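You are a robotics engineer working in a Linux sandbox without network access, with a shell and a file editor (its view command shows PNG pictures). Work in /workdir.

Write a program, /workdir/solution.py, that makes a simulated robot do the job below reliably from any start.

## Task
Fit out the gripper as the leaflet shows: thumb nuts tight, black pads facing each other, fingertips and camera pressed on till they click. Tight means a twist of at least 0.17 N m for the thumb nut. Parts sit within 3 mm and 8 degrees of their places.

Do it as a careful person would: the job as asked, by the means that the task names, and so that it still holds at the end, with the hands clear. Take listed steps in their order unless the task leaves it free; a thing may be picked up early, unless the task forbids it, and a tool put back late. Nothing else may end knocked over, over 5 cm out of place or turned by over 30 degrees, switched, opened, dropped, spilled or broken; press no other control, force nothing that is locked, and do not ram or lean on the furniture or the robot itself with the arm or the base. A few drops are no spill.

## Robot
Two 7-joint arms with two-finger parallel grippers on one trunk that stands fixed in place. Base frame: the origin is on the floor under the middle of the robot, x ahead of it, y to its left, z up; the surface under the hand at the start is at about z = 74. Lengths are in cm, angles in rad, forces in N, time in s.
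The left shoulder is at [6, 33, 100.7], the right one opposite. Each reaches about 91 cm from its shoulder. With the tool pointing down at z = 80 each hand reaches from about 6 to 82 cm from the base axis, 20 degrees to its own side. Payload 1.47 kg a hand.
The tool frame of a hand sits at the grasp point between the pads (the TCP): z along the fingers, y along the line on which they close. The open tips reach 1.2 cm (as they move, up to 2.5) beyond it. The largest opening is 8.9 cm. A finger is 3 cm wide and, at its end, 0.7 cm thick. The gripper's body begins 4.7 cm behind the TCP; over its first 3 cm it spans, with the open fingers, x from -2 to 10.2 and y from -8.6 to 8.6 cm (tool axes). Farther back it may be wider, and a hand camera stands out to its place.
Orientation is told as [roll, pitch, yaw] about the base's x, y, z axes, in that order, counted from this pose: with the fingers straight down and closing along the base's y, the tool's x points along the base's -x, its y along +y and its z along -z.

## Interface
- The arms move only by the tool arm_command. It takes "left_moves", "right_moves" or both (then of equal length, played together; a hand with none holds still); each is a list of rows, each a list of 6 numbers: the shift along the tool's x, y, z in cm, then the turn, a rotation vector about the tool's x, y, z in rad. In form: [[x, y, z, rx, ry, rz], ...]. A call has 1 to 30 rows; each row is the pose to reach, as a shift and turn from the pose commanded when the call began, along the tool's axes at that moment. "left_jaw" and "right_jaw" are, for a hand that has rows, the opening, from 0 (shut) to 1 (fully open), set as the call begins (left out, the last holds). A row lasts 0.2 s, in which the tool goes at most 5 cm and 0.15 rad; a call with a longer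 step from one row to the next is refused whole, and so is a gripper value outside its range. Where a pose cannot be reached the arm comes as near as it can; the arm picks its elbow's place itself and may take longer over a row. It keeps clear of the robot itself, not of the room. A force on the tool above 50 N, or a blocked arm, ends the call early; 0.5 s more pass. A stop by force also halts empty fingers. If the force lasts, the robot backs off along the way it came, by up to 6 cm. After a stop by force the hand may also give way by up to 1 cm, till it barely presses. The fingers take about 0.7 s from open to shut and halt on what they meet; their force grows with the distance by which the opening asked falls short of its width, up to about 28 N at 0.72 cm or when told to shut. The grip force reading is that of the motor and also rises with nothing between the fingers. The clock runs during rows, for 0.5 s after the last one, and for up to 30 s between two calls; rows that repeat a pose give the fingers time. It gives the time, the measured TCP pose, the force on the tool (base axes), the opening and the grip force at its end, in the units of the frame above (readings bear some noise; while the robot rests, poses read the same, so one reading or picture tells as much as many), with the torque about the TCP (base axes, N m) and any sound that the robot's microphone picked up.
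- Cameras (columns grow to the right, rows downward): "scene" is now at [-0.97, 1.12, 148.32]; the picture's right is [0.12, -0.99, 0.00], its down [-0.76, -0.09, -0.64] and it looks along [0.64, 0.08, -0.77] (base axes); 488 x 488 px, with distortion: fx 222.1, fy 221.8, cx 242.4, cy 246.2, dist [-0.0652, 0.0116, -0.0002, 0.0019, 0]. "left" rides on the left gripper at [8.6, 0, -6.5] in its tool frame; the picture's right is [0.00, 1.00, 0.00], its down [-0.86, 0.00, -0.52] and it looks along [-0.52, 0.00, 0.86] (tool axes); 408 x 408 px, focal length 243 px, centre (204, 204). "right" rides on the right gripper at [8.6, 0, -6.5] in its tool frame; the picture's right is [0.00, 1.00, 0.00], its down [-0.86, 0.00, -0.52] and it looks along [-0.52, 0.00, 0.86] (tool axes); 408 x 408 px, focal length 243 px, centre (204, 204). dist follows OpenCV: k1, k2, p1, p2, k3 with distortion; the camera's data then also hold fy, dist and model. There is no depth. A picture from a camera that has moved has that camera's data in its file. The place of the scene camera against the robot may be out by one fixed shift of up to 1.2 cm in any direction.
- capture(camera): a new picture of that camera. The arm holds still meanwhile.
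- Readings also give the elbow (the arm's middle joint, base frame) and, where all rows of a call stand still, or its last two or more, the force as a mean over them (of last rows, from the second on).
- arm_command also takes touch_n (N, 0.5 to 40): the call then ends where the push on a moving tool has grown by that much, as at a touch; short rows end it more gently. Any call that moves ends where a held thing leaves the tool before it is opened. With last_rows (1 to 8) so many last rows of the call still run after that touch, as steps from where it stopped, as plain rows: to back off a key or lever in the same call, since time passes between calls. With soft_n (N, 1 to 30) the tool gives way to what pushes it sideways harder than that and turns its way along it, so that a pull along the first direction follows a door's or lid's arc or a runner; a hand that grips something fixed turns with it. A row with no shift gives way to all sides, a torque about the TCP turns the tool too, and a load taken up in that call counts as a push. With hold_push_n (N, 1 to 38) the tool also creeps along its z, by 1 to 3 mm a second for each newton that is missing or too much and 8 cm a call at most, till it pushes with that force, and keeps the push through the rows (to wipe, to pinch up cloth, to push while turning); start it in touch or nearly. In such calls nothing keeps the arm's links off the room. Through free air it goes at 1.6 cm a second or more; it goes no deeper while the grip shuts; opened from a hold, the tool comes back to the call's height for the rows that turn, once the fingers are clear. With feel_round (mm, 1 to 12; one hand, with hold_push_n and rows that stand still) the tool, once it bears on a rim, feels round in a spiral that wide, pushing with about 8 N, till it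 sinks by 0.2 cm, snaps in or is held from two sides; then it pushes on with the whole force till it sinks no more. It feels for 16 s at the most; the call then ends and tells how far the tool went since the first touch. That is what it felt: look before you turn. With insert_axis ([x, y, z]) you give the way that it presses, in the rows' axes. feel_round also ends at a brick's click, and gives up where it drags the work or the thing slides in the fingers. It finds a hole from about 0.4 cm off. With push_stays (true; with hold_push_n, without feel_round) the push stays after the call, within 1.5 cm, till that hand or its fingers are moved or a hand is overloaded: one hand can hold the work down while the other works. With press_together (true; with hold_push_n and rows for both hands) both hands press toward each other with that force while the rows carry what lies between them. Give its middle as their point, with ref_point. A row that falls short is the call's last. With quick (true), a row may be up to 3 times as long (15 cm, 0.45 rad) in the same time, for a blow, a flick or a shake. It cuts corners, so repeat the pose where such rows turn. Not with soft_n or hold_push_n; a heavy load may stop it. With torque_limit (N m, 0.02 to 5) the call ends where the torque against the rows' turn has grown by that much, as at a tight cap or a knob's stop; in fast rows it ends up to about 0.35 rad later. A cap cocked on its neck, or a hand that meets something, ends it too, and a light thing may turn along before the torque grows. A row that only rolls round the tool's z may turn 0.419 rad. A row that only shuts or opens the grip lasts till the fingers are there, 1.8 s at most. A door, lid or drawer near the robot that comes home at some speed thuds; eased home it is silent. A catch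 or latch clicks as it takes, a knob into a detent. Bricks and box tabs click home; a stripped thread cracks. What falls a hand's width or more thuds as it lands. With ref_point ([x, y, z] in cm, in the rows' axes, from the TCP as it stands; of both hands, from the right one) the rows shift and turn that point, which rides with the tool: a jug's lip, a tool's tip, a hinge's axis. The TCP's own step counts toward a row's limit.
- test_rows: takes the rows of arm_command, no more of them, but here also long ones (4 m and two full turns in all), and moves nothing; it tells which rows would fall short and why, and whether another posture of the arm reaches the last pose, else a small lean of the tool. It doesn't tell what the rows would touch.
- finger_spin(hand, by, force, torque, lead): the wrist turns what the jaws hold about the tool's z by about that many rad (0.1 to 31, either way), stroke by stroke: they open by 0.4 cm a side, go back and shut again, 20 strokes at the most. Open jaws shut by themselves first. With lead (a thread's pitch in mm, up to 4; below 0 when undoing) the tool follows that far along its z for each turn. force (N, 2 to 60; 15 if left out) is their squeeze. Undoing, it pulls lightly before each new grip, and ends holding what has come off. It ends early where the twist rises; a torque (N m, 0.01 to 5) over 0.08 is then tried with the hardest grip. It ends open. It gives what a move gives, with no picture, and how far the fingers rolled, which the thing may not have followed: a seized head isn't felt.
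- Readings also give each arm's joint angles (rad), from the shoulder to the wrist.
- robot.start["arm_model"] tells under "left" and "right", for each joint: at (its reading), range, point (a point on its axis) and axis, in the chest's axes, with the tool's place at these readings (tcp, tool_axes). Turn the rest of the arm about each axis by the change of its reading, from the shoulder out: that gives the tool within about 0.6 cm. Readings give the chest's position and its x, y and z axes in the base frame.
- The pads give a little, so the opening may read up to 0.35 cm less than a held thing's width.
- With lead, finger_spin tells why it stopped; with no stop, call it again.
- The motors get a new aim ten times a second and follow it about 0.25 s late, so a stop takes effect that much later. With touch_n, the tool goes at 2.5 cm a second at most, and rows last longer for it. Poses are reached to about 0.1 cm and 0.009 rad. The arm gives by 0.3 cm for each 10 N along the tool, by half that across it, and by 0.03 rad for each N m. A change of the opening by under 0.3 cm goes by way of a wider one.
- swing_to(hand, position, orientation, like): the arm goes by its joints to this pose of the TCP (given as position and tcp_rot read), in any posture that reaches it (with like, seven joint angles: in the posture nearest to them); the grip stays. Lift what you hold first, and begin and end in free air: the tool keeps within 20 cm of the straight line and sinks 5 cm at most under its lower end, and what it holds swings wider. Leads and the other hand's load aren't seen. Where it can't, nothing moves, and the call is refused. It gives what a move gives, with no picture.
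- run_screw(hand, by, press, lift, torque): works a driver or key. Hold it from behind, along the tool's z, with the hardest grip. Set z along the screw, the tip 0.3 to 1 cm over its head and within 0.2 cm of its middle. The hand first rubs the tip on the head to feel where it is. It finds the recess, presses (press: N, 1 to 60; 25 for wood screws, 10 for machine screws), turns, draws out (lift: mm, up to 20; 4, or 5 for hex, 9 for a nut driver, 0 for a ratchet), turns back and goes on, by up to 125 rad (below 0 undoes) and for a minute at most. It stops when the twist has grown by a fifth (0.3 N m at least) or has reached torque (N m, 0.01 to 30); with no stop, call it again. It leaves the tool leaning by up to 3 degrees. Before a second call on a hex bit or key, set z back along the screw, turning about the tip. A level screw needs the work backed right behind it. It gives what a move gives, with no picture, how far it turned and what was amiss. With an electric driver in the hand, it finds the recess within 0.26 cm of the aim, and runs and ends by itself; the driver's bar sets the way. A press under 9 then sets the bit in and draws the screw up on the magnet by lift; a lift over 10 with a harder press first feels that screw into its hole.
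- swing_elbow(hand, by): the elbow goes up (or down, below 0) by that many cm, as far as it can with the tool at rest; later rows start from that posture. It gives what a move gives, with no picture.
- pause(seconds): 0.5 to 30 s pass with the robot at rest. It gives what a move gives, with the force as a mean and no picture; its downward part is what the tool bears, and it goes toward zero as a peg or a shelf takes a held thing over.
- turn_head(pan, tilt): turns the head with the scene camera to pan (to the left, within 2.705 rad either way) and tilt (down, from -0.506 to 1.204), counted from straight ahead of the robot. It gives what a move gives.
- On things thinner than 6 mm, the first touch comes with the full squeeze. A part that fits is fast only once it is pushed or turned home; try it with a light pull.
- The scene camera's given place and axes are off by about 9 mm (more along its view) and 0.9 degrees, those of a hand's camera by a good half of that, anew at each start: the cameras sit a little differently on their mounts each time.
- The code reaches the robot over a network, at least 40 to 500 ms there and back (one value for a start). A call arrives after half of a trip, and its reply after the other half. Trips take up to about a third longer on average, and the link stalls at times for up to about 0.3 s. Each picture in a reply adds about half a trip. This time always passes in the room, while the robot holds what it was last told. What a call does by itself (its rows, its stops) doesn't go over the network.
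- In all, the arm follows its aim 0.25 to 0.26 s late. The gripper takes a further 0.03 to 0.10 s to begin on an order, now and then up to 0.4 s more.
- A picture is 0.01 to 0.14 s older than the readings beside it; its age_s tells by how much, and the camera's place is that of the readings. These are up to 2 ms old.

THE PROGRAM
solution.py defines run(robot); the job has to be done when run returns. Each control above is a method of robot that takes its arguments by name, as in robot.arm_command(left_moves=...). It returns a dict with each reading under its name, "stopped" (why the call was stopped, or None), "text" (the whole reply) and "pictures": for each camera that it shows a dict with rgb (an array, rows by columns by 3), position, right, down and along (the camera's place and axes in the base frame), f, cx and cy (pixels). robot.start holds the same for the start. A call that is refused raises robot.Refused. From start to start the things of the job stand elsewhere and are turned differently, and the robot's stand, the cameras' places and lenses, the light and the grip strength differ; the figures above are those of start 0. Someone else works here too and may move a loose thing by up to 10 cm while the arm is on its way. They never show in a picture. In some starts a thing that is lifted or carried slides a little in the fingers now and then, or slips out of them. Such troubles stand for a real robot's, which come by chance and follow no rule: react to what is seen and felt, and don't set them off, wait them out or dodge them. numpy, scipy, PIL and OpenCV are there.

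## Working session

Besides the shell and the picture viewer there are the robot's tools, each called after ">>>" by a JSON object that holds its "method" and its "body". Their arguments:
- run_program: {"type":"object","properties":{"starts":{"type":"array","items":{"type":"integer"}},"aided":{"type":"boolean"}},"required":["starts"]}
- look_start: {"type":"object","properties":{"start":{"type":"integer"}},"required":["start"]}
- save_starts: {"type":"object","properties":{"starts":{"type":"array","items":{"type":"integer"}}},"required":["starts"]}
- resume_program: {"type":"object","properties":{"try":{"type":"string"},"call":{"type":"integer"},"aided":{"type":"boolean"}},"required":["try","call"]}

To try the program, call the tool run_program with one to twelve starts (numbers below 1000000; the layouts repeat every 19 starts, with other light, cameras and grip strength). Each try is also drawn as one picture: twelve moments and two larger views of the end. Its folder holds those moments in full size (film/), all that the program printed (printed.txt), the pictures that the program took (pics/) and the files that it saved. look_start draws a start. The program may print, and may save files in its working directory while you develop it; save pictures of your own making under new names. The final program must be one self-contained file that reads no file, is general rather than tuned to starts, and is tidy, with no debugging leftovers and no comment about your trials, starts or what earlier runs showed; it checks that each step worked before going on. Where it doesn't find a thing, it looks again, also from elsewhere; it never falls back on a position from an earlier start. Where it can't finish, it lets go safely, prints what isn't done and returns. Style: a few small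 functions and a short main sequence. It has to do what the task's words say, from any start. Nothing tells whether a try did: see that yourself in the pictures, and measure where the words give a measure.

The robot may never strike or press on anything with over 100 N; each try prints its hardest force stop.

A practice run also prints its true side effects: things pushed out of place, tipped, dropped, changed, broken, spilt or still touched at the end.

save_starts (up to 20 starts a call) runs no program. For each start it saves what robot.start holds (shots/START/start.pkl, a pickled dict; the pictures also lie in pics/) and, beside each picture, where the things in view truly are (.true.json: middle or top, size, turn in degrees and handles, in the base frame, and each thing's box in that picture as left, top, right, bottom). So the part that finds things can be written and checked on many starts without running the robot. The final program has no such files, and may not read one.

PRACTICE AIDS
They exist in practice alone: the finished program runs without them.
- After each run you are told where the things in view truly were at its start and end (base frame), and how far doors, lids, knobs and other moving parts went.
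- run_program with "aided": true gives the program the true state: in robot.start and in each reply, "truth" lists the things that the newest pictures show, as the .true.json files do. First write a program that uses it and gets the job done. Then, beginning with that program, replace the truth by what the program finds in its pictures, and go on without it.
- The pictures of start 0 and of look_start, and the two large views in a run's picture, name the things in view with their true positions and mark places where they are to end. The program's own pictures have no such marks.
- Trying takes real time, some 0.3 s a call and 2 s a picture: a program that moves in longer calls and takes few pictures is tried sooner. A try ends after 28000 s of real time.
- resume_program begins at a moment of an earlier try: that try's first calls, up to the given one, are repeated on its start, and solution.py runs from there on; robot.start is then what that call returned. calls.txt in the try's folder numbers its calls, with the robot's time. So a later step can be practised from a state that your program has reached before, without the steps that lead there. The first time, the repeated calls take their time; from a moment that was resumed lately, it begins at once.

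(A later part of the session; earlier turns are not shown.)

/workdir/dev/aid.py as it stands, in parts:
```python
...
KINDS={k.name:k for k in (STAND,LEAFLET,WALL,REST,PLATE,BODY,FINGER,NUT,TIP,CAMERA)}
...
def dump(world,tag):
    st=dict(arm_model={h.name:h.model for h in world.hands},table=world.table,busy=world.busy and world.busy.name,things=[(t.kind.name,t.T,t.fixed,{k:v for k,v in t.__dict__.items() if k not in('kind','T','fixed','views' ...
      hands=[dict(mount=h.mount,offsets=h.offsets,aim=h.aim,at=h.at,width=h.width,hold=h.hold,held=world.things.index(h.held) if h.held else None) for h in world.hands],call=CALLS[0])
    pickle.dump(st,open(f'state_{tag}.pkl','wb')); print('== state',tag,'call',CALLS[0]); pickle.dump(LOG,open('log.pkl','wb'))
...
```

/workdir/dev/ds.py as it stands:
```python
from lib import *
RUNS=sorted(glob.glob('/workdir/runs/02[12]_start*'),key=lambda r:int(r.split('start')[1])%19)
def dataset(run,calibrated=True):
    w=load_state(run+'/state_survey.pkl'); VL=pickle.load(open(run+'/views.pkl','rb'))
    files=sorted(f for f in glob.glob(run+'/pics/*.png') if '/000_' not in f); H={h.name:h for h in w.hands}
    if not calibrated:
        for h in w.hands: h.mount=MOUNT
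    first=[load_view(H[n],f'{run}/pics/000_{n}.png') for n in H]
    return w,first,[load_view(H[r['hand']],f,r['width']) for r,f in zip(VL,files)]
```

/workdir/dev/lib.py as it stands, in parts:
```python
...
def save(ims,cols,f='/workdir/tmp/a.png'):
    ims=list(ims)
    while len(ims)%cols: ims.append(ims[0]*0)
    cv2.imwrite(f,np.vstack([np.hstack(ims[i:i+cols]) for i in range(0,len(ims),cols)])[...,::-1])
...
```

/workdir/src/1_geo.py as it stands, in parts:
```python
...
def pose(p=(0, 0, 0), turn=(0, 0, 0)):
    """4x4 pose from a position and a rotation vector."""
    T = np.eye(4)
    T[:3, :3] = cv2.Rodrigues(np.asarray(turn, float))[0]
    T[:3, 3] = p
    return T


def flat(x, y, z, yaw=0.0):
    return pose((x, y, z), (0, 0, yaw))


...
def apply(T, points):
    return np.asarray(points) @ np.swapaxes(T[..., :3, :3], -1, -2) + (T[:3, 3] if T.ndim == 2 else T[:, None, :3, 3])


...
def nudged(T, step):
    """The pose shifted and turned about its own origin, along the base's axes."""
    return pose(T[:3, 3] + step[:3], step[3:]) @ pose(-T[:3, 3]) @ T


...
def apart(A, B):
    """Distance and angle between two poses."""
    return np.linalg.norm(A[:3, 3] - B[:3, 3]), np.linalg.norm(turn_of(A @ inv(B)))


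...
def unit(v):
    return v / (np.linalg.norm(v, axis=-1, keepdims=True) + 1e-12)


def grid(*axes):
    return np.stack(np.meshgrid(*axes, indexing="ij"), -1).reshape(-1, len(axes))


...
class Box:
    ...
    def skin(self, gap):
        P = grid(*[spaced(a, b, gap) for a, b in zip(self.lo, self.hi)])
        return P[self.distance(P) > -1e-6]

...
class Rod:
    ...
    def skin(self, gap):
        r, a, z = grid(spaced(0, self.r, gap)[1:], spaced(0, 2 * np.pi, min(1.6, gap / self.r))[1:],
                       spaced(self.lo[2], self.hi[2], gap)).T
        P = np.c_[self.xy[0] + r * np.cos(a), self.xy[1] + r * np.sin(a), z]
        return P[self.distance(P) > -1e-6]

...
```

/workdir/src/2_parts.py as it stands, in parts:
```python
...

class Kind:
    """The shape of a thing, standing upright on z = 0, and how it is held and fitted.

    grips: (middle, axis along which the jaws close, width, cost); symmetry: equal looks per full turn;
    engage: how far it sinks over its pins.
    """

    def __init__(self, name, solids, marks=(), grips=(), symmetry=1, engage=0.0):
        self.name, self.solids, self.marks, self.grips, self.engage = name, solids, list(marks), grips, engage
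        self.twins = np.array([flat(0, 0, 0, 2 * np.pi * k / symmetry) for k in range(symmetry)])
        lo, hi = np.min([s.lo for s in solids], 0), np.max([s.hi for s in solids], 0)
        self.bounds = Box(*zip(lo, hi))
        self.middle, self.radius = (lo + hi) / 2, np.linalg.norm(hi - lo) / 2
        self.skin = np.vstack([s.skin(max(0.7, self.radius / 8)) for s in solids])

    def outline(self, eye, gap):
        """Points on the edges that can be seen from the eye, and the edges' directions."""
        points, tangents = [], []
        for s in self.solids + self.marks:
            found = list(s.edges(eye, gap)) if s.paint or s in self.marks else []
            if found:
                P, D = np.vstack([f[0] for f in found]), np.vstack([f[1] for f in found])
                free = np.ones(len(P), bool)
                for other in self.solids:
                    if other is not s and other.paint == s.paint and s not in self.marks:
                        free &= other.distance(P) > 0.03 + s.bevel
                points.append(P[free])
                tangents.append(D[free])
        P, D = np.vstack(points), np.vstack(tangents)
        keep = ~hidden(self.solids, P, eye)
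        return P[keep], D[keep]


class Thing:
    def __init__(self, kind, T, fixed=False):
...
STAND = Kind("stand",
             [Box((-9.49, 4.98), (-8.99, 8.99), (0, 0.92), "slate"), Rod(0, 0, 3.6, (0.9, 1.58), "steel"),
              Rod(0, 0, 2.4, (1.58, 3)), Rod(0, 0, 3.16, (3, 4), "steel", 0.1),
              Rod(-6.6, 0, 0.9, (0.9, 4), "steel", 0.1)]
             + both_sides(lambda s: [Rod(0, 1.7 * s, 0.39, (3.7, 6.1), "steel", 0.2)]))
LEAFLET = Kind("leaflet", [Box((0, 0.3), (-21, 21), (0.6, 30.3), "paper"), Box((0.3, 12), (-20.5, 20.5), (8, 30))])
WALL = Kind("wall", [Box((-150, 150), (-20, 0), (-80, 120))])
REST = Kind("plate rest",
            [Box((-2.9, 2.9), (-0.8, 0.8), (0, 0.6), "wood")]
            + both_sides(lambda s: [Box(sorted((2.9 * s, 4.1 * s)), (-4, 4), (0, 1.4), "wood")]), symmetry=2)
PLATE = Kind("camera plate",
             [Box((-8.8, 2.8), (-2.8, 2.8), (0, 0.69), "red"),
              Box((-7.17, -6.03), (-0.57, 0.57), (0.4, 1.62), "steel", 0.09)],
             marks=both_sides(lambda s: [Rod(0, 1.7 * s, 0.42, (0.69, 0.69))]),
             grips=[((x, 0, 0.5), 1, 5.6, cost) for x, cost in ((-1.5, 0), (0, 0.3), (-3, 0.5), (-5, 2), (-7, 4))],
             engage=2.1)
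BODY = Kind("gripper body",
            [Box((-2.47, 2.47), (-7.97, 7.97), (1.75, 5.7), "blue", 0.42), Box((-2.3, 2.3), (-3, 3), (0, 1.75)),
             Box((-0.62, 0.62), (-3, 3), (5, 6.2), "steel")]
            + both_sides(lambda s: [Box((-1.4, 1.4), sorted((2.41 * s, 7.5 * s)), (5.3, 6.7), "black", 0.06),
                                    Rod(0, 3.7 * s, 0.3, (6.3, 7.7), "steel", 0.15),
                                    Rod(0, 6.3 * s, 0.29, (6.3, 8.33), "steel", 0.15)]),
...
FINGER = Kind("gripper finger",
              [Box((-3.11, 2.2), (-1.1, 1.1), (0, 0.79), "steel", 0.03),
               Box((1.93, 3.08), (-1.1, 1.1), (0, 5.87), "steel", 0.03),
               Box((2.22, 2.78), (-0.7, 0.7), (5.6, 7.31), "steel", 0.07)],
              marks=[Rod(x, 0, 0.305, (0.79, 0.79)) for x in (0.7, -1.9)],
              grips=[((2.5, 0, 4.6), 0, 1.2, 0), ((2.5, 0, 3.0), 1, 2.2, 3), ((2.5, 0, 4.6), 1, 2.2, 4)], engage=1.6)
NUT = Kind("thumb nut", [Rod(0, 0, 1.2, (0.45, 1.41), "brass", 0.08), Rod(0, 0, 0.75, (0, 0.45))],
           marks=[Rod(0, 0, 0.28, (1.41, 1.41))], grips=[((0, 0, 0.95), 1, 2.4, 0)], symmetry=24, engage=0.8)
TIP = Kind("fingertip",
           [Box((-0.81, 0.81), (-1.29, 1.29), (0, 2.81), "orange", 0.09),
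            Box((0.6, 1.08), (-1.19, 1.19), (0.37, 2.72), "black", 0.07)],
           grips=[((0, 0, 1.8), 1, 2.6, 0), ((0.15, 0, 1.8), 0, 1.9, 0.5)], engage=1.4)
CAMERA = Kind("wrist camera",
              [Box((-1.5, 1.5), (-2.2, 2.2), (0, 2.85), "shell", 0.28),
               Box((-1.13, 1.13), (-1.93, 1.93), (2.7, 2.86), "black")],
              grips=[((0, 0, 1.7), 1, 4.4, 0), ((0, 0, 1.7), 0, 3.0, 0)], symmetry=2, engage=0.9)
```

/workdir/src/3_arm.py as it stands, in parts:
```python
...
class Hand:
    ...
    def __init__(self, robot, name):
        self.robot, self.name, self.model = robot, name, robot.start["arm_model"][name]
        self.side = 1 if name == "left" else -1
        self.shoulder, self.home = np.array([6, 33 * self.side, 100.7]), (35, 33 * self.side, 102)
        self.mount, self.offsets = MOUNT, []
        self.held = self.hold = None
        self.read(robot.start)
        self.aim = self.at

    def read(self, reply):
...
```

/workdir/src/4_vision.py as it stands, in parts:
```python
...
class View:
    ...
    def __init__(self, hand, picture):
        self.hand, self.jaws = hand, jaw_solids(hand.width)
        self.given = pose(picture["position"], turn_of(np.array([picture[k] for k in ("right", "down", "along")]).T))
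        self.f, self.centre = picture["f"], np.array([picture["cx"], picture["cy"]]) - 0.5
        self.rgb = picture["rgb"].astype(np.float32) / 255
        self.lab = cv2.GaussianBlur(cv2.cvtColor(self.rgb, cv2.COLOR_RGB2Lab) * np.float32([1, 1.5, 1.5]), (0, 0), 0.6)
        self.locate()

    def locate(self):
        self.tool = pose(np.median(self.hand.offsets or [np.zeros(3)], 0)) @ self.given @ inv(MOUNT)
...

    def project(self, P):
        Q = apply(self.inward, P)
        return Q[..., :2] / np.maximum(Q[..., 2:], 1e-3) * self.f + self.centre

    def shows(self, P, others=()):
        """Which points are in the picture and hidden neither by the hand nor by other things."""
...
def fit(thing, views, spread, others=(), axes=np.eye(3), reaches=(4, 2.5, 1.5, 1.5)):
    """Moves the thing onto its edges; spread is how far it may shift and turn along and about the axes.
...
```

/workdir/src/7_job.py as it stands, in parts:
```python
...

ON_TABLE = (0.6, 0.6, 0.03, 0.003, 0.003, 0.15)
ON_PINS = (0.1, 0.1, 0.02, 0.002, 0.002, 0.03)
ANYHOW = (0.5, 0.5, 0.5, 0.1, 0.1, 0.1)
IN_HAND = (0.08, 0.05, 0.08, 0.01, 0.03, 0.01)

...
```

```bash
cd /workdir; cat > tmp/q.py <<'EOF'
import sys; sys.path.insert(0,'/workdir/dev')
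from ds import *
S,TB=pickle.load(open('tmp/col.pkl','rb')); TB=np.array(TB).reshape(19,16,3)
L=[0]+list(range(2,9)); R=[1]+list(range(9,16))
for t in TB[:8]: print(t[L].mean(0),np.ptp(t[L],axis=0),t[R].mean(0),np.ptp(t[R],axis=0))
for run in RUNS:
    tr,T=pickle.load(open(run+'/truth.pkl','rb')); lg=pickle.load(open(run+'/log.pkl','rb'))
    lf=[t for n,k,r in lg for t in r.get('truth',[]) if 'leaf' in t['name']]
    names={t['name'] for n,k,r in lg for t in r.get('truth',[])}
    print(run[-2:],lf[:1] and (lf[0]['centre'],lf[0]['yaw'],lf[0]['size']),len(names))
EOF
python3 tmp/q.py
```

```text
[-0.095 -0.164 -0.625] [0.009 0.017 0.16 ] [-0.084 -0.147 -0.55 ] [0.009 0.025 0.246]
[-0.041 -0.183 -0.752] [0.007 0.017 0.194] [-0.062 -0.15  -0.583] [0.01  0.03  0.313]
[-0.051 -0.18  -0.334] [0.006 0.019 0.193] [-0.01  -0.192 -0.368] [0.006 0.015 0.24 ]
[-0.121 -0.146 -0.767] [0.009 0.023 0.178] [-0.09  -0.126 -0.307] [0.006 0.018 0.233]
[-0.073 -0.217 -0.639] [0.008 0.015 0.251] [-0.081 -0.202 -0.566] [0.008 0.029 0.273]
[-0.138 -0.145 -0.731] [0.007 0.011 0.203] [-0.085 -0.17  -0.678] [0.013 0.02  0.235]
[-0.09  -0.135 -0.545] [0.009 0.024 0.131] [-0.051 -0.152 -0.533] [0.013 0.034 0.323]
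[-0.113 -0.099 -0.644] [0.01  0.018 0.165] [-0.11  -0.091 -0.602] [0.013 0.023 0.175]
38 ([90.3, 14.9, 87.3], -88.0, [42.0, 19.3, 26.5]) 8
20 ([90.9, 11.5, 87.3], -90.0, [42.0, 19.3, 26.5]) 8
21 ([92.5, 0.4, 87.3], -98.0, [42.0, 19.3, 26.5]) 8
22 ([92.0, 6.7, 87.3], -90.0, [42.0, 19.3, 26.5]) 8
23 ([90.5, 9.4, 87.3], -90.0, [42.0, 19.3, 26.5]) 8
24 ([90.9, 11.5, 87.3], -90.0, [42.0, 19.3, 26.5]) 8
25 ([91.5, 10.8, 87.3], -89.0, [42.0, 19.3, 26.5]) 8
26 ([90.9, 11.5, 87.3], -90.0, [42.0, 19.3, 26.5]) 8
27 ([96.1, 4.2, 87.3], -89.0, [42.0, 19.3, 26.5]) 8
28 ([91.2, 1.8, 87.3], -91.0, [42.0, 19.3, 26.5]) 8
29 ([88.2, 8.3, 87.3], -79.0, [42.0, 19.3, 26.5]) 8
30 ([90.0, 18.4, 87.3], -86.0, [42.0, 19.3, 26.5]) 8
31 ([89.1, -0.1, 87.3], -85.0, [42.0, 19.3, 26.5]) 8
32 ([84.2, 15.0, 87.3], -84.0, [42.0, 19.3, 26.5]) 8
33 ([96.5, 4.1, 87.3], -91.0, [42.0, 19.3, 26.5]) 8
34 ([89.3, 3.8, 87.3], -91.0, [42.0, 19.3, 26.5]) 8
35 ([90.7, 1.0, 87.3], -90.0, [42.0, 19.3, 26.5]) 8
36 ([89.3, 20.1, 87.3], -87.0, [42.0, 19.3, 26.5]) 8
37 ([89.7, 3.1, 87.3], -87.0, [42.0, 19.3, 26.5]) 8
```

```bash
cd /workdir; python3 - <<'EOF'
s=open('src/2_parts.py').read()
s=s.replace('''        self.skin = np.vstack([s.skin(max(0.7, self.radius / 8)) for s in solids])
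''','''        self.skin = np.vstack([s.skin(max(0.7, self.radius / 8)) for s in solids])
        self.rests = [self.resting(turn) for turn in rests]

    def resting(self, turn):
        """The thing turned like this, with its middle over the origin and its lowest point at z = 0."""
        T = pose(turn=turn)
        return pose(-np.r_[apply(T, self.middle)[:2], apply(T, self.skin)[:, 2].min()]) @ T

    def distance(self, P):
        return np.min([s.distance(P) for s in self.solids], 0)

    @functools.cached_property
    def spots(self):
        """Points spread evenly over the painted faces, the faces' normals and their paints."""
        P = np.random.default_rng(0).uniform(self.bounds.lo - 0.1, self.bounds.hi + 0.1, (200000, 3))
        P = P[np.abs(self.distance(P) - 0.05) < 0.05]
        paints = np.array([s.paint or "" for s in self.solids])[np.argmin([s.distance(P) for s in self.solids], 0)]
        P, paints = P[paints != ""][:400], paints[paints != ""][:400]
        normals = unit(np.stack([self.distance(P + d) - self.distance(P - d) for d in 0.001 * np.eye(3)], 1))
        return P - 0.07 * normals, normals, paints
''')
s=s.replace('''marks=(), grips=(), symmetry=1, engage=0.0):''','''marks=(), grips=(), symmetry=1, engage=0.0, rests=ANY_FACE):''')
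s=s.replace('''class Kind:''','''ANY_FACE = np.pi / 2 * np.array([(0, 0, 0), (1, 0, 0), (-1, 0, 0), (0, 1, 0), (0, -1, 0), (2, 0, 0)])


class Kind:''')
s=s.replace('''engage: how far it sinks over its pins.''','''engage: how far it sinks over its pins; rests: the turns in which it can lie, the usual one first.''')
s=s.replace('''LEAFLET = Kind("leaflet", [Box((0, 0.3), (-21, 21), (0.6, 30.3), "paper"), Box((0.3, 12), (-20.5, 20.5), (8, 30))])''',
'''LEAFLET = Kind("leaflet", [Box((0, 0.3), (-21, 21), (0, 30.3), "paper"), Box((0.3, 7), (-20.5, 20.5), (13, 30)),
                           Box((7, 16), (-20.5, 20.5), (28, 30))][:2], rests=[(0, 0.524, 0)])''')
open('src/2_parts.py','w').write(s)
s=open('src/4_vision.py').read()
s=s.replace('''        self.locate()

    def locate''','''        shade = np.log(cv2.GaussianBlur(self.rgb, (0, 0), 0.8) + 0.03)
        self.tint = np.dstack([shade[..., 0] - shade[..., 1], shade[..., 2] - shade[..., 1], shade.mean(2)])
        self.locate()

    def locate''')
open('src/4_vision.py','w').write(s)
EOF
cat > src/5_find.py <<'EOF'
# ---------------------------------------------------------------- finding things

# log(red / green), log(blue / green) and log(brightness), less those of the table: mean and spread
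PAINTS = {"table": ((0, 0, 0), (0.012, 0.014, 0.15)), "slate": ((0.08, 0.16, -0.42), (0.02, 0.025, 0.18)),
          "steel": ((0.075, 0.09, -0.1), (0.035, 0.04, 0.3)), "paper": ((0.11, 0.08, 0.3), (0.02, 0.02, 0.15)),
          "red": ((0.88, 0.06, -0.35), (0.16, 0.05, 0.25)), "blue": ((-0.13, 0.36, -0.6), (0.07, 0.1, 0.3)),
          "black": ((0.09, 0.12, -1.15), (0.06, 0.08, 0.35)), "brass": ((0.33, -0.8, -0.58), (0.06, 0.15, 0.3)),
          "orange": ((0.73, -0.64, -0.63), (0.07, 0.16, 0.35)), "wood": ((0.3, -0.21, -0.25), (0.04, 0.06, 0.4)),
          "shell": ((0.08, 0.11, -0.35), (0.025, 0.04, 0.35))}
STRANGE = -1.5  # the misfit beyond which a pixel is taken for something else
CELL = 0.5
ON_TABLE = (0.6, 0.6, 0.03, 0.003, 0.003, 0.15)
ANYHOW = (0.6, 0.6, 0.6, 0.15, 0.15, 0.15)


class Colours:
    """How well the pixels of a view match the paints."""

    def __init__(self, view):
        self.view, hand = view, view.hand
        if hand.table_tint is None:
            hand.table_tint = np.median(view.tint[:len(view.tint) // 2], (0, 1))
        table = np.abs(view.tint - hand.table_tint)[..., :2].max(2) < 0.03
        table = cv2.erode(table.astype(np.uint8), np.ones((5, 5)))
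        self.tint = view.tint - (np.median(view.tint[table > 0], 0) if table.any() else hand.table_tint)
        self.off_table = ~self.hull(np.argwhere(table)[:, ::-1], 5)
        self.misfits = {}

    def misfit(self, paint):
        if paint not in self.misfits:
            mean, spread = np.float32(PAINTS[paint])
            self.misfits[paint] = 4 * np.log1p((((self.tint - mean) / spread) ** 2).sum(2) / 5) + np.log(spread).sum()
        return self.misfits[paint]

    def hull(self, uv, margin):
        mask = np.zeros(self.tint.shape[:2], np.uint8)
        if len(uv):
            corners = cv2.convexHull(np.int32(np.clip(uv, -20000, 20000).round()))
            cv2.polylines(cv2.fillConvexPoly(mask, corners, 1), [corners], True, 1, margin)
        return mask > 0

    def cover(self, solid, T):
        """The pixels that a solid takes up."""
        P = apply(T, solid.skin(np.linalg.norm(solid.hi - solid.lo) / 8))
        return self.hull(self.view.project(P[apply(self.view.inward, P)[:, 2] > 1]), 5)

    def evidence(self, paints, known):
        """How much each pixel speaks for each paint (up to 1) or against it, beside the things already known."""
        usual, taken = np.minimum(self.misfit("table"), STRANGE), np.zeros_like(self.off_table)
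        blind = np.any([self.off_table] + [self.cover(s, self.view.tool) for s in self.view.jaws], 0)
        for thing in known:
            for solid in thing.kind.solids:
                mask = self.cover(solid, thing.T)
                if solid.paint in (None, "paper"):
                    blind |= mask
                else:
                    taken |= mask
                    usual[mask] = np.minimum(usual[mask], self.misfit(solid.paint)[mask])
        votes = np.tanh((usual - np.array([self.misfit(p) for p in paints])) / 2)
        return np.pad(np.where(taken, np.maximum(votes, 0), votes) * ~blind, ((0, 0), (1, 1), (1, 1)))


def votes_at(view, votes, P, paint=0):
    u, v = np.moveaxis(np.clip(view.project(P) + 1.5, 0, np.array(votes.shape[:0:-1]) - 1).astype(int), -1, 0)
    return votes[paint, v, u]


def likely_poses(kind, evidence, centre, reach, rests):
    """Yields, for one likely place after another, the poses in which the thing best fills its colours."""
    n, rim = int(reach / CELL), int(kind.radius / CELL) + 2
    side = np.arange(-n - rim, n + rim + 1) * CELL
    any_paint = [(view, votes.max(0, keepdims=True)) for view, votes in evidence]

    @functools.lru_cache(None)
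    def layer(k):
        P = centre + grid(side, side, [(k + 0.5) * 2 * CELL])
        votes = np.array([votes_at(view, votes, P) for view, votes in any_paint])
        return (votes.sum(0) / (np.abs(votes).sum(0) + 1)).reshape(len(side), -1)

    def filled(T):
        cells = np.floor(apply(T, kind.spots[0][:80]) / [CELL, CELL, 2 * CELL] + [rim + 0.5, rim + 0.5, 0]).astype(int)
        return sum(layer(k)[i:i + 2 * n + 1, j:j + 2 * n + 1] for i, j, k in cells)

    turns = np.array([flat(0, 0, 0, yaw) @ rest for rest in rests for yaw in np.arange(24) * np.pi / 12])
    scores, places = np.array([filled(T).ravel() for T in turns]), grid(side[rim:-rim], side[rim:-rim], [0])
    while np.isfinite(scores).any():
        near = np.flatnonzero(np.linalg.norm(places - places[scores.max(0).argmax()], axis=1) < 1 + kind.radius / 2)
        turn, place = np.divmod(np.argsort(-scores[:, near], None)[:200 + 150 * len(rests)], len(near))
        poses = turns[turn]
        poses[:, :3, 3] += centre + places[near[place]]
        yield poses
        scores[:, near] = -np.inf


def support(kind, poses, evidence):
    """For each pose, the votes summed over the thing's visible surface, and how many were cast."""
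    spots, normals, paints = kind.spots
    P, N = apply(poses, spots), normals @ np.swapaxes(poses[:, :3, :3], 1, 2)
    paint = np.unique(paints, return_inverse=True)[1]
    votes = np.array([np.maximum((N * unit(view.eye - P)).sum(2), 0) * votes_at(view, votes, P, paint)
                      for view, votes in evidence])
    return 4 * votes.mean(2).sum(0), 4 * np.abs(votes).mean(2).sum(0)


def best_pose(kind, poses, evidence, spread):
    """Breeds these poses toward the one that the colours support best."""
    rng, scores = np.random.default_rng(0), support(kind, poses, evidence)[0]
    for scale in (1.5, 1.5, 1, 1, 1, 0.7, 0.7, 0.4, 0.4):
        keep = np.argsort(-scores)[:20]
        young = np.array([nudged(T @ pose(kind.middle), scale * rng.normal(0, spread) * rng.random())
                          for T in np.repeat(poses[keep], 5, 0)]) @ pose(-kind.middle)
        poses, scores = np.concatenate([poses[keep], young]), np.r_[scores[keep], support(kind, young, evidence)[0]]
    return poses[scores.argmax()]


def find(kind, views, known, centre, reach, fallen=False, tries=3):
    """Looks for a thing of this kind round a point on the table; None if the pictures show none."""
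    paints = np.unique(kind.spots[2])
    evidence = [(v, v.colours.evidence(paints, known)) for v in views]
    found = []
    for poses in itertools.islice(likely_poses(kind, evidence, centre, reach, kind.rests[:6 if fallen else 1]), tries):
        middle = apply(poses[0], kind.middle)
        near = [e for e in evidence if e[0].shows(apply(poses[0], kind.spots[0][:30])).any()]
        near = sorted(near, key=lambda e: np.linalg.norm(e[0].eye - middle))[:9]
        for spread, doubt in ((ON_TABLE, 0), (ANYHOW, 0.1)) if near else ():
            thing = Thing(kind, best_pose(kind, poses, near, spread))
            edges = fit(thing, [v for v, _ in near], spread, known, reaches=(6, 4, 2.5, 1.5, 1.5))
            votes, cast = support(kind, thing.T[None], near)
            thing.dbg = (edges, votes[0] / (cast[0] + 0.2), cast[0], doubt)
            found.append((edges + votes[0] / (cast[0] + 0.2) - doubt, thing))
            if found[-1][0] > 1.4:
                return thing
    score, thing = max(found, key=lambda f: f[0], default=(0, None))
    return thing
EOF
python3 - <<'EOF'
s=open('/workdir/src/4_vision.py').read()
s=s.replace('''    def project(self, P):''','''    @functools.cached_property
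    def colours(self):
        return Colours(self)

    def project(self, P):''')
open('/workdir/src/4_vision.py','w').write(s)
s=open('/workdir/src/3_arm.py').read()
s=s.replace("self.held = self.hold = None","self.held = self.hold = self.table_tint = None")
open('/workdir/src/3_arm.py','w').write(s)
s=open('/workdir/src/7_job.py').read()
s=s.replace("ON_TABLE = (0.6, 0.6, 0.03, 0.003, 0.003, 0.15)\n","").replace("ANYHOW = (0.5, 0.5, 0.5, 0.1, 0.1, 0.1)\n","")
open('/workdir/src/7_job.py','w').write(s)
EOF
cat > dev/t8.py <<'EOF'
from ds import *
def err(t,ref):
    c=[(np.linalg.norm(r.middle-t.middle),min(apart(t.T@S,r.T)[1] for S in t.kind.twins)) for r in ref if r.kind is t.kind]
    return min(c) if c else (-1,-1)
if __name__=='__main__':
  for s in map(int,sys.argv[1:]):
    w,first,views=dataset(RUNS[s]); ref=w.things; C=np.array([65,0,74.]); t0=time.time(); known=[]; out=[]
    for v in first: v.colours
    for kind in (STAND,LEAFLET,BODY,PLATE,REST,CAMERA,TIP,TIP,NUT,NUT,FINGER,FINGER):
        t=find(kind,first if kind is STAND else views,known,C,55)
        e=err(t,ref); known.append(t if kind is not STAND else ref[0])
        out.append(f"{kind.name.split()[-1][:4]} {t.dbg[0]:.2f}/{t.dbg[1]:.2f}/{t.dbg[2]:.0f}{'*'*(t.dbg[3]>0)}"+(f" !!{e[0]:.1f},{np.degrees(e[1]):.0f}" if e[0]>.3 or e[1]>.07 and kind is not NUT else ''))
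    print(s,round(time.time()-t0),' '.join(out),flush=True)
    pickle.dump([(t.kind.name,t.T) for t in known],open(f'/workdir/tmp/found{s}.pkl','wb'))
EOF
export OMP_NUM_THREADS=1 OPENBLAS_NUM_THREADS=1; python3 dev/t8.py 0 & python3 dev/t8.py 1; wait
```

```text
0 20 stan 0.53/0.85/3 !!0.1,180 leaf 0.72/0.60/2 !!3.2,2 body 0.83/0.80/4 plat 0.91/0.84/5* !!0.3,7 rest 0.81/0.80/5 came 0.82/0.86/5 fing 0.78/0.60/6 fing 0.77/0.33/3 nut 0.85/0.64/7 nut 0.87/0.47/4 fing 0.53/0.81/1* !!56.5,29 fing 0.64/0.63/0* !!20.1,35
1 21 stan 0.84/0.83/2 leaf 0.56/0.58/2* !!20.1,171 body 0.85/0.85/3 plat 0.88/0.88/7* rest 0.90/0.83/5 came 0.27/0.94/4* !!32.8,73 fing 0.37/0.39/1* !!30.1,44 fing 0.87/0.50/3 nut 0.81/0.65/8 nut 0.88/0.44/6 fing 0.34/0.93/3 !!16.8,103 fing 0.45/0.75/2* !!29.0,172
```

```bash
cd /workdir; cat > dev/ev.py <<'EOF'
from ds import *
s=int(sys.argv[1]); kind=KINDS[sys.argv[2]]; w,first,views=dataset(RUNS[s]); V=first+views; ims=[]
for v in first: v.colours
known=[t for t in w.things if t.kind is not kind and t.kind is not WALL and t.kind is not LEAFLET] if len(sys.argv[3])>1 else []
for i in map(int,sys.argv[4:]):
    v=V[i]; e=v.colours.evidence(np.unique(kind.spots[2]),known).max(0)[1:-1,1:-1]
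    ims+=[(v.rgb*255).astype(np.uint8)[::-1,::-1],np.dstack([np.maximum(e,0),0*e,np.maximum(-e,0)]).__mul__(255).astype(np.uint8)[::-1,::-1]]
save(ims,4)
EOF
python3 dev/ev.py 1 "gripper finger" kn 0 1 3 8 9 10
```

```text
(no output)
```

View /workdir/tmp/a.png

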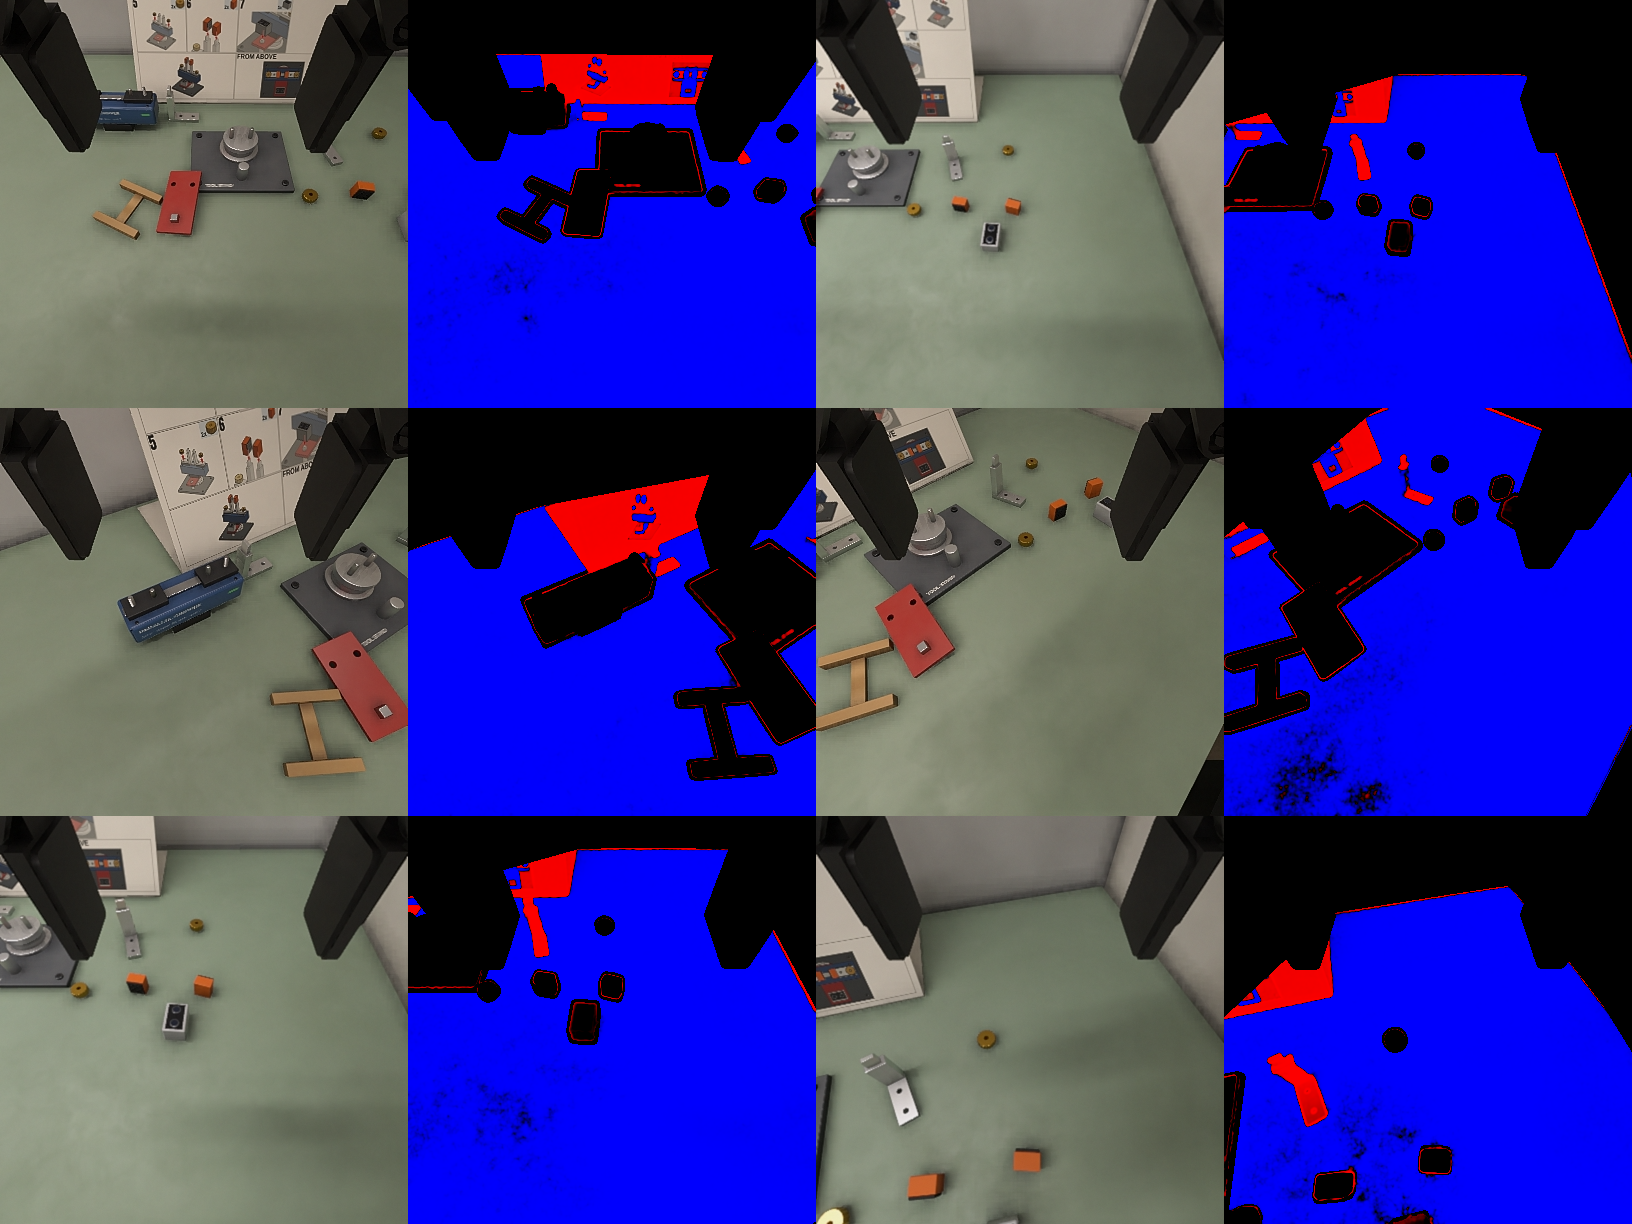

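```bash
cd /workdir; python3 - <<'EOF'
s=open('src/2_parts.py').read()
a=s.index('LEAFLET = '); b=s.index('WALL = ')
s=s[:a]+'''LEAFLET = Kind("leaflet", [Box((0, 0.1), (-21, 21), (0, 30.3), "paper"), Box((0.1, 0.4), (-21, 21), (0, 30.3)),
                           Box((0.3, 7), (-20.5, 20.5), (6, 30)), Box((7, 16), (-20.5, 20.5), (10, 20))],
               rests=[(0, 0.524, 0)])
'''+s[b:]
s=s.replace('''        return pose(-np.r_[apply(T, self.middle)[:2], apply(T, self.skin)[:, 2].min()]) @ T''','''        return pose(-np.r_[apply(T, self.middle)[:2], apply(T, self.skin)[:, 2].min()]) @ T

    def turned(self, poses, T):
        """The angles between these poses and T, leaving out turns that change nothing."""
        traces = np.einsum("...ij,kij->...k", poses[..., :3, :3], (T @ self.twins)[:, :3, :3])
        return np.arccos(np.clip((traces.max(-1) - 1) / 2, -1, 1))''')
open('src/2_parts.py','w').write(s)
s=open('src/5_find.py').read()
s=s.replace('''            self.misfits[paint] = 4 * np.log1p((((self.tint - mean) / spread) ** 2).sum(2) / 5) + np.log(spread).sum()
''','''            blend = np.clip(self.tint @ (mean / spread ** 2) / (np.sum((mean / spread) ** 2) + 1e-6), 0.6, 1)
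            off = (self.tint - blend[..., None] * mean) / spread
            self.misfits[paint] = 4 * np.log1p((off ** 2).sum(2) / 5) + np.log(spread).sum()
''')
s=s.replace('''        turn, place = np.divmod(np.argsort(-scores[:, near], None)[:200 + 150 * len(rests)], len(near))
        poses = turns[turn]
        poses[:, :3, 3] += centre + places[near[place]]
        yield poses
''','''        best = near[np.argsort(-scores[:, near], 1)[:, :8]]
        poses = np.repeat(turns, best.shape[1], 0)
        poses[:, :3, 3] += centre + places[best.ravel()]
        yield poses
''')
a=s.index('def best_pose')
s=s[:a]+'''def breed(kind, poses, evidence, spread):
    """Breeds these poses toward the one that the colours support best."""
    rng, scores = np.random.default_rng(0), support(kind, poses, evidence)[0]
    for scale in (2, 1.5, 1.5, 1, 1, 0.7, 0.7, 0.4):
        keep = np.argsort(-scores)[:15]
        young = np.array([nudged(T @ pose(kind.middle), scale * rng.normal(0, spread) * rng.random())
                          for T in np.repeat(poses[keep], 5, 0)]) @ pose(-kind.middle)
        poses, scores = np.concatenate([poses[keep], young]), np.r_[scores[keep], support(kind, young, evidence)[0]]
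    return poses[scores.argmax()]


def matches(kind, poses, evidence, known):
    """Fits the thing in the likeliest of its turns at one place; yields how well each fits, and the thing."""
    middle = apply(poses[0], kind.middle)
    evidence = [e for e in evidence if e[0].shows(apply(poses[0], kind.spots[0][:30]), known).any()]
    evidence = sorted(evidence, key=lambda e: np.linalg.norm(e[0].eye - middle))[:9]
    scores = support(kind, poses, evidence)[0] if evidence else np.zeros(len(poses))
    least = max(0.7 * scores.max(), 0.1)
    for _ in range(4):
        if scores.max() < least:
            return
        alike = kind.turned(poses, poses[scores.argmax()]) < 0.7
        scores[alike] = 0
        for spread, doubt in ((ON_TABLE, 0), (ANYHOW, 0.1)):
            thing = Thing(kind, breed(kind, poses[alike], evidence, spread))
            edges = fit(thing, [v for v, _ in evidence], spread, known, reaches=(6, 4, 2.5, 1.5, 1.5))
            votes, cast = support(kind, thing.T[None], evidence)
            thing.dbg = (edges, votes[0] / (cast[0] + 1), cast[0], doubt)
            yield edges + votes[0] / (cast[0] + 1) - doubt, thing
            if edges > 0.75:
                break


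def find(kind, views, known, centre, reach, fallen=False):
    """Looks for a thing of this kind round a point on the table; None if the pictures show none."""
    evidence = [(v, v.colours.evidence(np.unique(kind.spots[2]), known)) for v in views]
    best, found = 0.0, None
    for poses in itertools.islice(likely_poses(kind, evidence, centre, reach, kind.rests[:6 if fallen else 1]), 4):
        best, found = max([(best, found), *matches(kind, poses, evidence, known)], key=lambda m: m[0])
        if best > 1.2:
            break
    return found
'''
open('src/5_find.py','w').write(s)
s=open('dev/t8.py').read()
s=s.replace("    for v in first: v.colours\n","    for v in first: v.colours\n    views=first+views; lf=[t for n,k,r in pickle.load(open(RUNS[s]+'/log.pkl','rb')) for t in r.get('truth',[]) if 'leaf' in t['name']][0]; ref[1].T=flat(*lf['centre'][:2],74,np.radians(lf['yaw']+90))@pose((-9.65,0,0),(0,.524,0))\n")
s=s.replace("        e=err(t,ref);","        if t is None: out.append(kind.name+' NONE'); continue\n        e=err(t,ref);")
open('dev/t8.py','w').write(s)
EOF
cat > dev/par.sh <<'EOF'
#!/bin/bash
# par.sh script : run over 19 layouts on 2 cores
export OMP_NUM_THREADS=1 OPENBLAS_NUM_THREADS=1
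cd /workdir; python3 $1 0 2 4 6 8 10 12 14 16 18 > tmp/p0.txt 2>&1 & python3 $1 1 3 5 7 9 11 13 15 17 > tmp/p1.txt 2>&1; wait; cat tmp/p0.txt tmp/p1.txt
EOF
chmod +x dev/par.sh; dev/par.sh dev/t8.py
```

```text
0 17 stan 0.88/0.68/2 leaf 0.77/0.60/3 !!0.5,0 body 0.83/0.76/4 plat 0.92/0.81/6* !!0.3,8 rest 0.81/0.79/5 came 0.83/0.82/5 fing 0.78/0.69/6 fing 0.77/0.53/4 nut 0.89/0.82/5 nut 0.90/0.87/9 fing 0.74/0.28/0* !!20.0,36 fing 0.67/0.32/0* !!56.2,28
2 13 stan 0.87/0.53/2* leaf 0.95/0.67/4 !!0.7,1 body 0.86/0.73/4 plat 0.79/0.82/9* rest 0.82/0.83/7 came 0.90/0.84/6 fing 0.77/0.66/7 fing 0.80/0.47/4 nut 0.89/0.88/8 nut 0.77/0.51/9 fing 0.77/0.62/7 fing 0.87/0.45/4
4 21 stan 0.41/0.57/2* !!0.3,178 leaf 0.76/0.73/5* !!0.6,3 body 0.81/0.81/6 plat 0.84/0.80/9* rest 0.80/0.78/4 came 0.83/0.86/7 fing 0.72/0.67/7 fing 0.84/0.42/1 nut 0.88/0.88/9 nut 0.87/0.83/9 fing 0.82/0.72/4 fing 0.59/0.46/1* !!54.0,159
6 22 stan 0.85/0.69/2 leaf 0.88/0.60/4* !!0.7,0 body 0.78/0.78/4 plat 0.79/0.72/3* rest 0.78/0.86/7 came 0.82/0.81/5 fing 0.73/0.76/7 fing 0.71/0.37/4* !!0.1,7 nut 0.80/0.89/10 nut 0.81/0.87/9 fing 0.25/0.55/1 !!72.4,173 fing 0.72/0.43/7
8 19 stan 0.82/0.65/2 leaf 0.95/0.65/4* !!0.8,1 body 0.78/0.74/4 plat 0.83/0.80/6* rest 0.74/0.70/4 came 0.90/0.87/8 fing 0.82/0.71/3* fing 0.68/0.53/6 nut 0.82/0.88/10 nut 0.85/0.80/9 fing 0.25/0.55/1 !!40.0,153 fing 0.24/0.42/1 !!73.9,139
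10 16 stan 0.80/0.62/2 leaf 0.87/0.63/4 !!0.6,0 body 0.73/0.75/4 plat 0.83/0.83/7* rest 0.73/0.70/4 came 0.80/0.84/6 fing 0.67/0.65/6 fing 0.71/0.61/7 nut 0.87/0.81/5 nut 0.75/0.88/11 fing 0.81/0.47/6 fing 0.76/0.34/4
12 11 stan 0.84/0.64/2 leaf 0.79/0.67/3 !!0.5,1 body 0.82/0.79/5 plat 0.86/0.81/7* rest 0.81/0.75/3 came 0.87/0.80/5 fing 0.82/0.71/6 fing 0.83/0.65/6 nut 0.84/0.85/6 nut 0.86/0.82/5 fing 0.85/0.75/7 fing 0.82/0.43/7
14 27 stan 0.88/0.60/2 leaf 0.67/0.65/7 !!0.9,1 body 0.79/0.78/5 plat 0.27/0.44/1* !!83.4,106 plate rest NONE came 0.14/0.77/3 !!64.2,78 fing 0.71/0.78/7 fing 0.75/0.52/7 nut 0.81/0.89/10 nut 0.91/0.89/10 fing 0.25/0.70/2 !!75.0,168 fing 0.27/0.67/2 !!68.2,10
16 16 stan 0.89/0.68/2 leaf 0.76/0.64/3 !!0.4,1 body 0.89/0.74/4 plat 0.85/0.80/8 rest 0.79/0.84/7 came 0.91/0.83/6 fing 0.71/0.74/7 fing 0.87/0.67/3 nut 0.87/0.85/9 nut 0.88/0.88/9 fing 0.89/0.53/7 fing 0.21/0.34/1 !!39.9,3
18 20 stan 0.89/0.61/2 leaf 0.96/0.65/4* !!0.9,1 body 0.85/0.77/5 plat 0.81/0.84/9* rest 0.81/0.85/8 came 0.98/0.81/6 fing 0.85/0.65/3 fing 0.86/0.76/6 nut 0.90/0.89/10 nut 0.88/0.78/10 fing 0.31/0.69/2 !!20.6,71 fing 0.47/0.59/1* !!14.2,33
1 13 stan 0.84/0.65/2 leaf 0.93/0.60/3* !!0.7,0 body 0.81/0.76/4 plat 0.86/0.83/9* rest 0.92/0.82/5 came 0.83/0.81/4 fing 0.80/0.49/6 fing 0.83/0.68/4 nut 0.88/0.85/9 nut 0.80/0.83/9 fing 0.88/0.61/7 fing 0.80/0.51/7
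3 19 stan 0.88/0.70/2 leaf 0.96/0.63/3* !!0.6,1 body 0.77/0.75/5 plat 0.66/0.75/5 rest 0.71/0.82/6 came 0.80/0.87/8 fing 0.68/0.77/6 fing 0.69/0.50/6* nut 0.86/0.89/10 nut 0.71/0.66/9 fing 0.78/0.62/7 fing 0.32/0.44/1 !!78.6,103
5 17 stan 0.89/0.67/2 leaf 0.96/0.62/3* !!0.6,0 body 0.83/0.77/5 plat 0.83/0.82/8 rest 0.81/0.86/7 came 0.89/0.87/8 fing 0.80/0.76/6 fing 0.76/0.53/5 nut 0.91/0.89/9 nut 0.96/0.75/3 fing 0.81/0.65/7 fing 0.81/0.32/4
7 14 stan 0.80/0.66/2 leaf 0.94/0.60/3* !!0.7,0 body 0.80/0.81/6 plat 0.78/0.84/9* rest 0.87/0.80/5 came 0.73/0.87/8 fing 0.71/0.68/7 fing 0.67/0.58/6 nut 0.66/0.81/5 nut 0.72/0.80/5 fing 0.81/0.68/7 fing 0.81/0.58/7
9 16 stan 0.85/0.69/2 leaf 0.85/0.58/4 !!0.4,1 body 0.82/0.69/4 plat 0.73/0.78/8* rest 0.82/0.72/3 came 0.82/0.85/8 fing 0.66/0.60/6 fing 0.77/0.68/6 nut 0.91/0.64/10 nut 0.82/0.88/9 fing 0.76/0.65/7 fing 0.46/0.58/1* !!64.6,128
Traceback (most recent call last):
  File "/workdir/dev/t8.py", line 11, in <module>
    t=find(kind,first if kind is STAND else views,known,C,55)
  File "/workdir/src/5_find.py", line 145, in find
    best, found = max([(best, found), *matches(kind, poses, evidence, known)], key=lambda m: m[0])
                      ^^^^^^^^^^^^^^^^^^^^^^^^^^^^^^^^^^^^^^^^^^^^^^^^^^^^^^^
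  File "/workdir/src/5_find.py", line 132, in matches
    edges = fit(thing, [v for v, _ in evidence], spread, known, reaches=(6, 4, 2.5, 1.5, 1.5))
  File "/workdir/src/4_vision.py", line 103, in fit
    J, _, offset, weight = map(np.concatenate, zip(*[edge_equations(v, thing, others, reach) for v in views]))
                                                     ~~~~~~~~~~~~~~^^^^^^^^^^^^^^^^^^^^^^^^^
  File "/workdir/src/4_vision.py", line 75, in edge_equations
    P, uv, normal = view.outline(thing, others)
                    ~~~~~~~~~~~~^^^^^^^^^^^^^^^
  File "/workdir/src/4_vision.py", line 42, in outline
    P, D = thing.kind.outline(apply(inv(thing.T), self.eye), gap)
           ~~~~~~~~~~~~~~~~~~^^^^^^^^^^^^^^^^^^^^^^^^^^^^^^^^^^^^
  File "/workdir/src/2_parts.py", line 58, in outline
    P, D = np.vstack(points), np.vstack(tangents)
           ~~~~~~~~~^^^^^^^^
ValueError: need at least one array to concatenate
```

```bash
cd /workdir; python3 - <<'EOF'
import pickle,numpy as np
np.set_printoptions(suppress=True,precision=1)
for s in (0,4,6,8,14,16,18,3,9):
    print(s,[(n[-6:],T[:3,3]) for n,T in pickle.load(open(f'tmp/found{s}.pkl','rb')) if 'gripper f' in n or s==14 and 'plate' in n])
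EOF
python3 dev/ev.py 14 "gripper finger" kn 0 1 2 3 8 10
```

```text
0 [('finger', array([98. , -4.2, 73. ])), ('finger', array([93.7, 34.7, 73.3]))]
4 [('finger', array([75.3, 12.2, 74. ])), ('finger', array([117.4,  49.3,  77.8]))]
6 [('finger', array([102.9,  52.8,  74. ])), ('finger', array([49.5,  3.9, 74. ]))]
8 [('finger', array([108. , -40.1,  74. ])), ('finger', array([108.1,  43. ,  74. ]))]
14 [(' plate', array([117. , -39.5,  73.6])), ('finger', array([107.8,  53.1,  74. ])), ('finger', array([107.8,  45. ,  74. ]))]
16 [('finger', array([ 71.6, -13. ,  74. ])), ('finger', array([49.1, 19.9, 74. ]))]
18 [('finger', array([103.1, -41. ,  73.9])), ('finger', array([103.8, -30.6,  73.1]))]
3 [('finger', array([ 62.9, -21.7,  74. ])), ('finger', array([102.9,  45.8,  74. ]))]
9 [('finger', array([ 69. , -10.7,  73.9])), ('finger', array([102.8,  45.7,  74.5]))]
```

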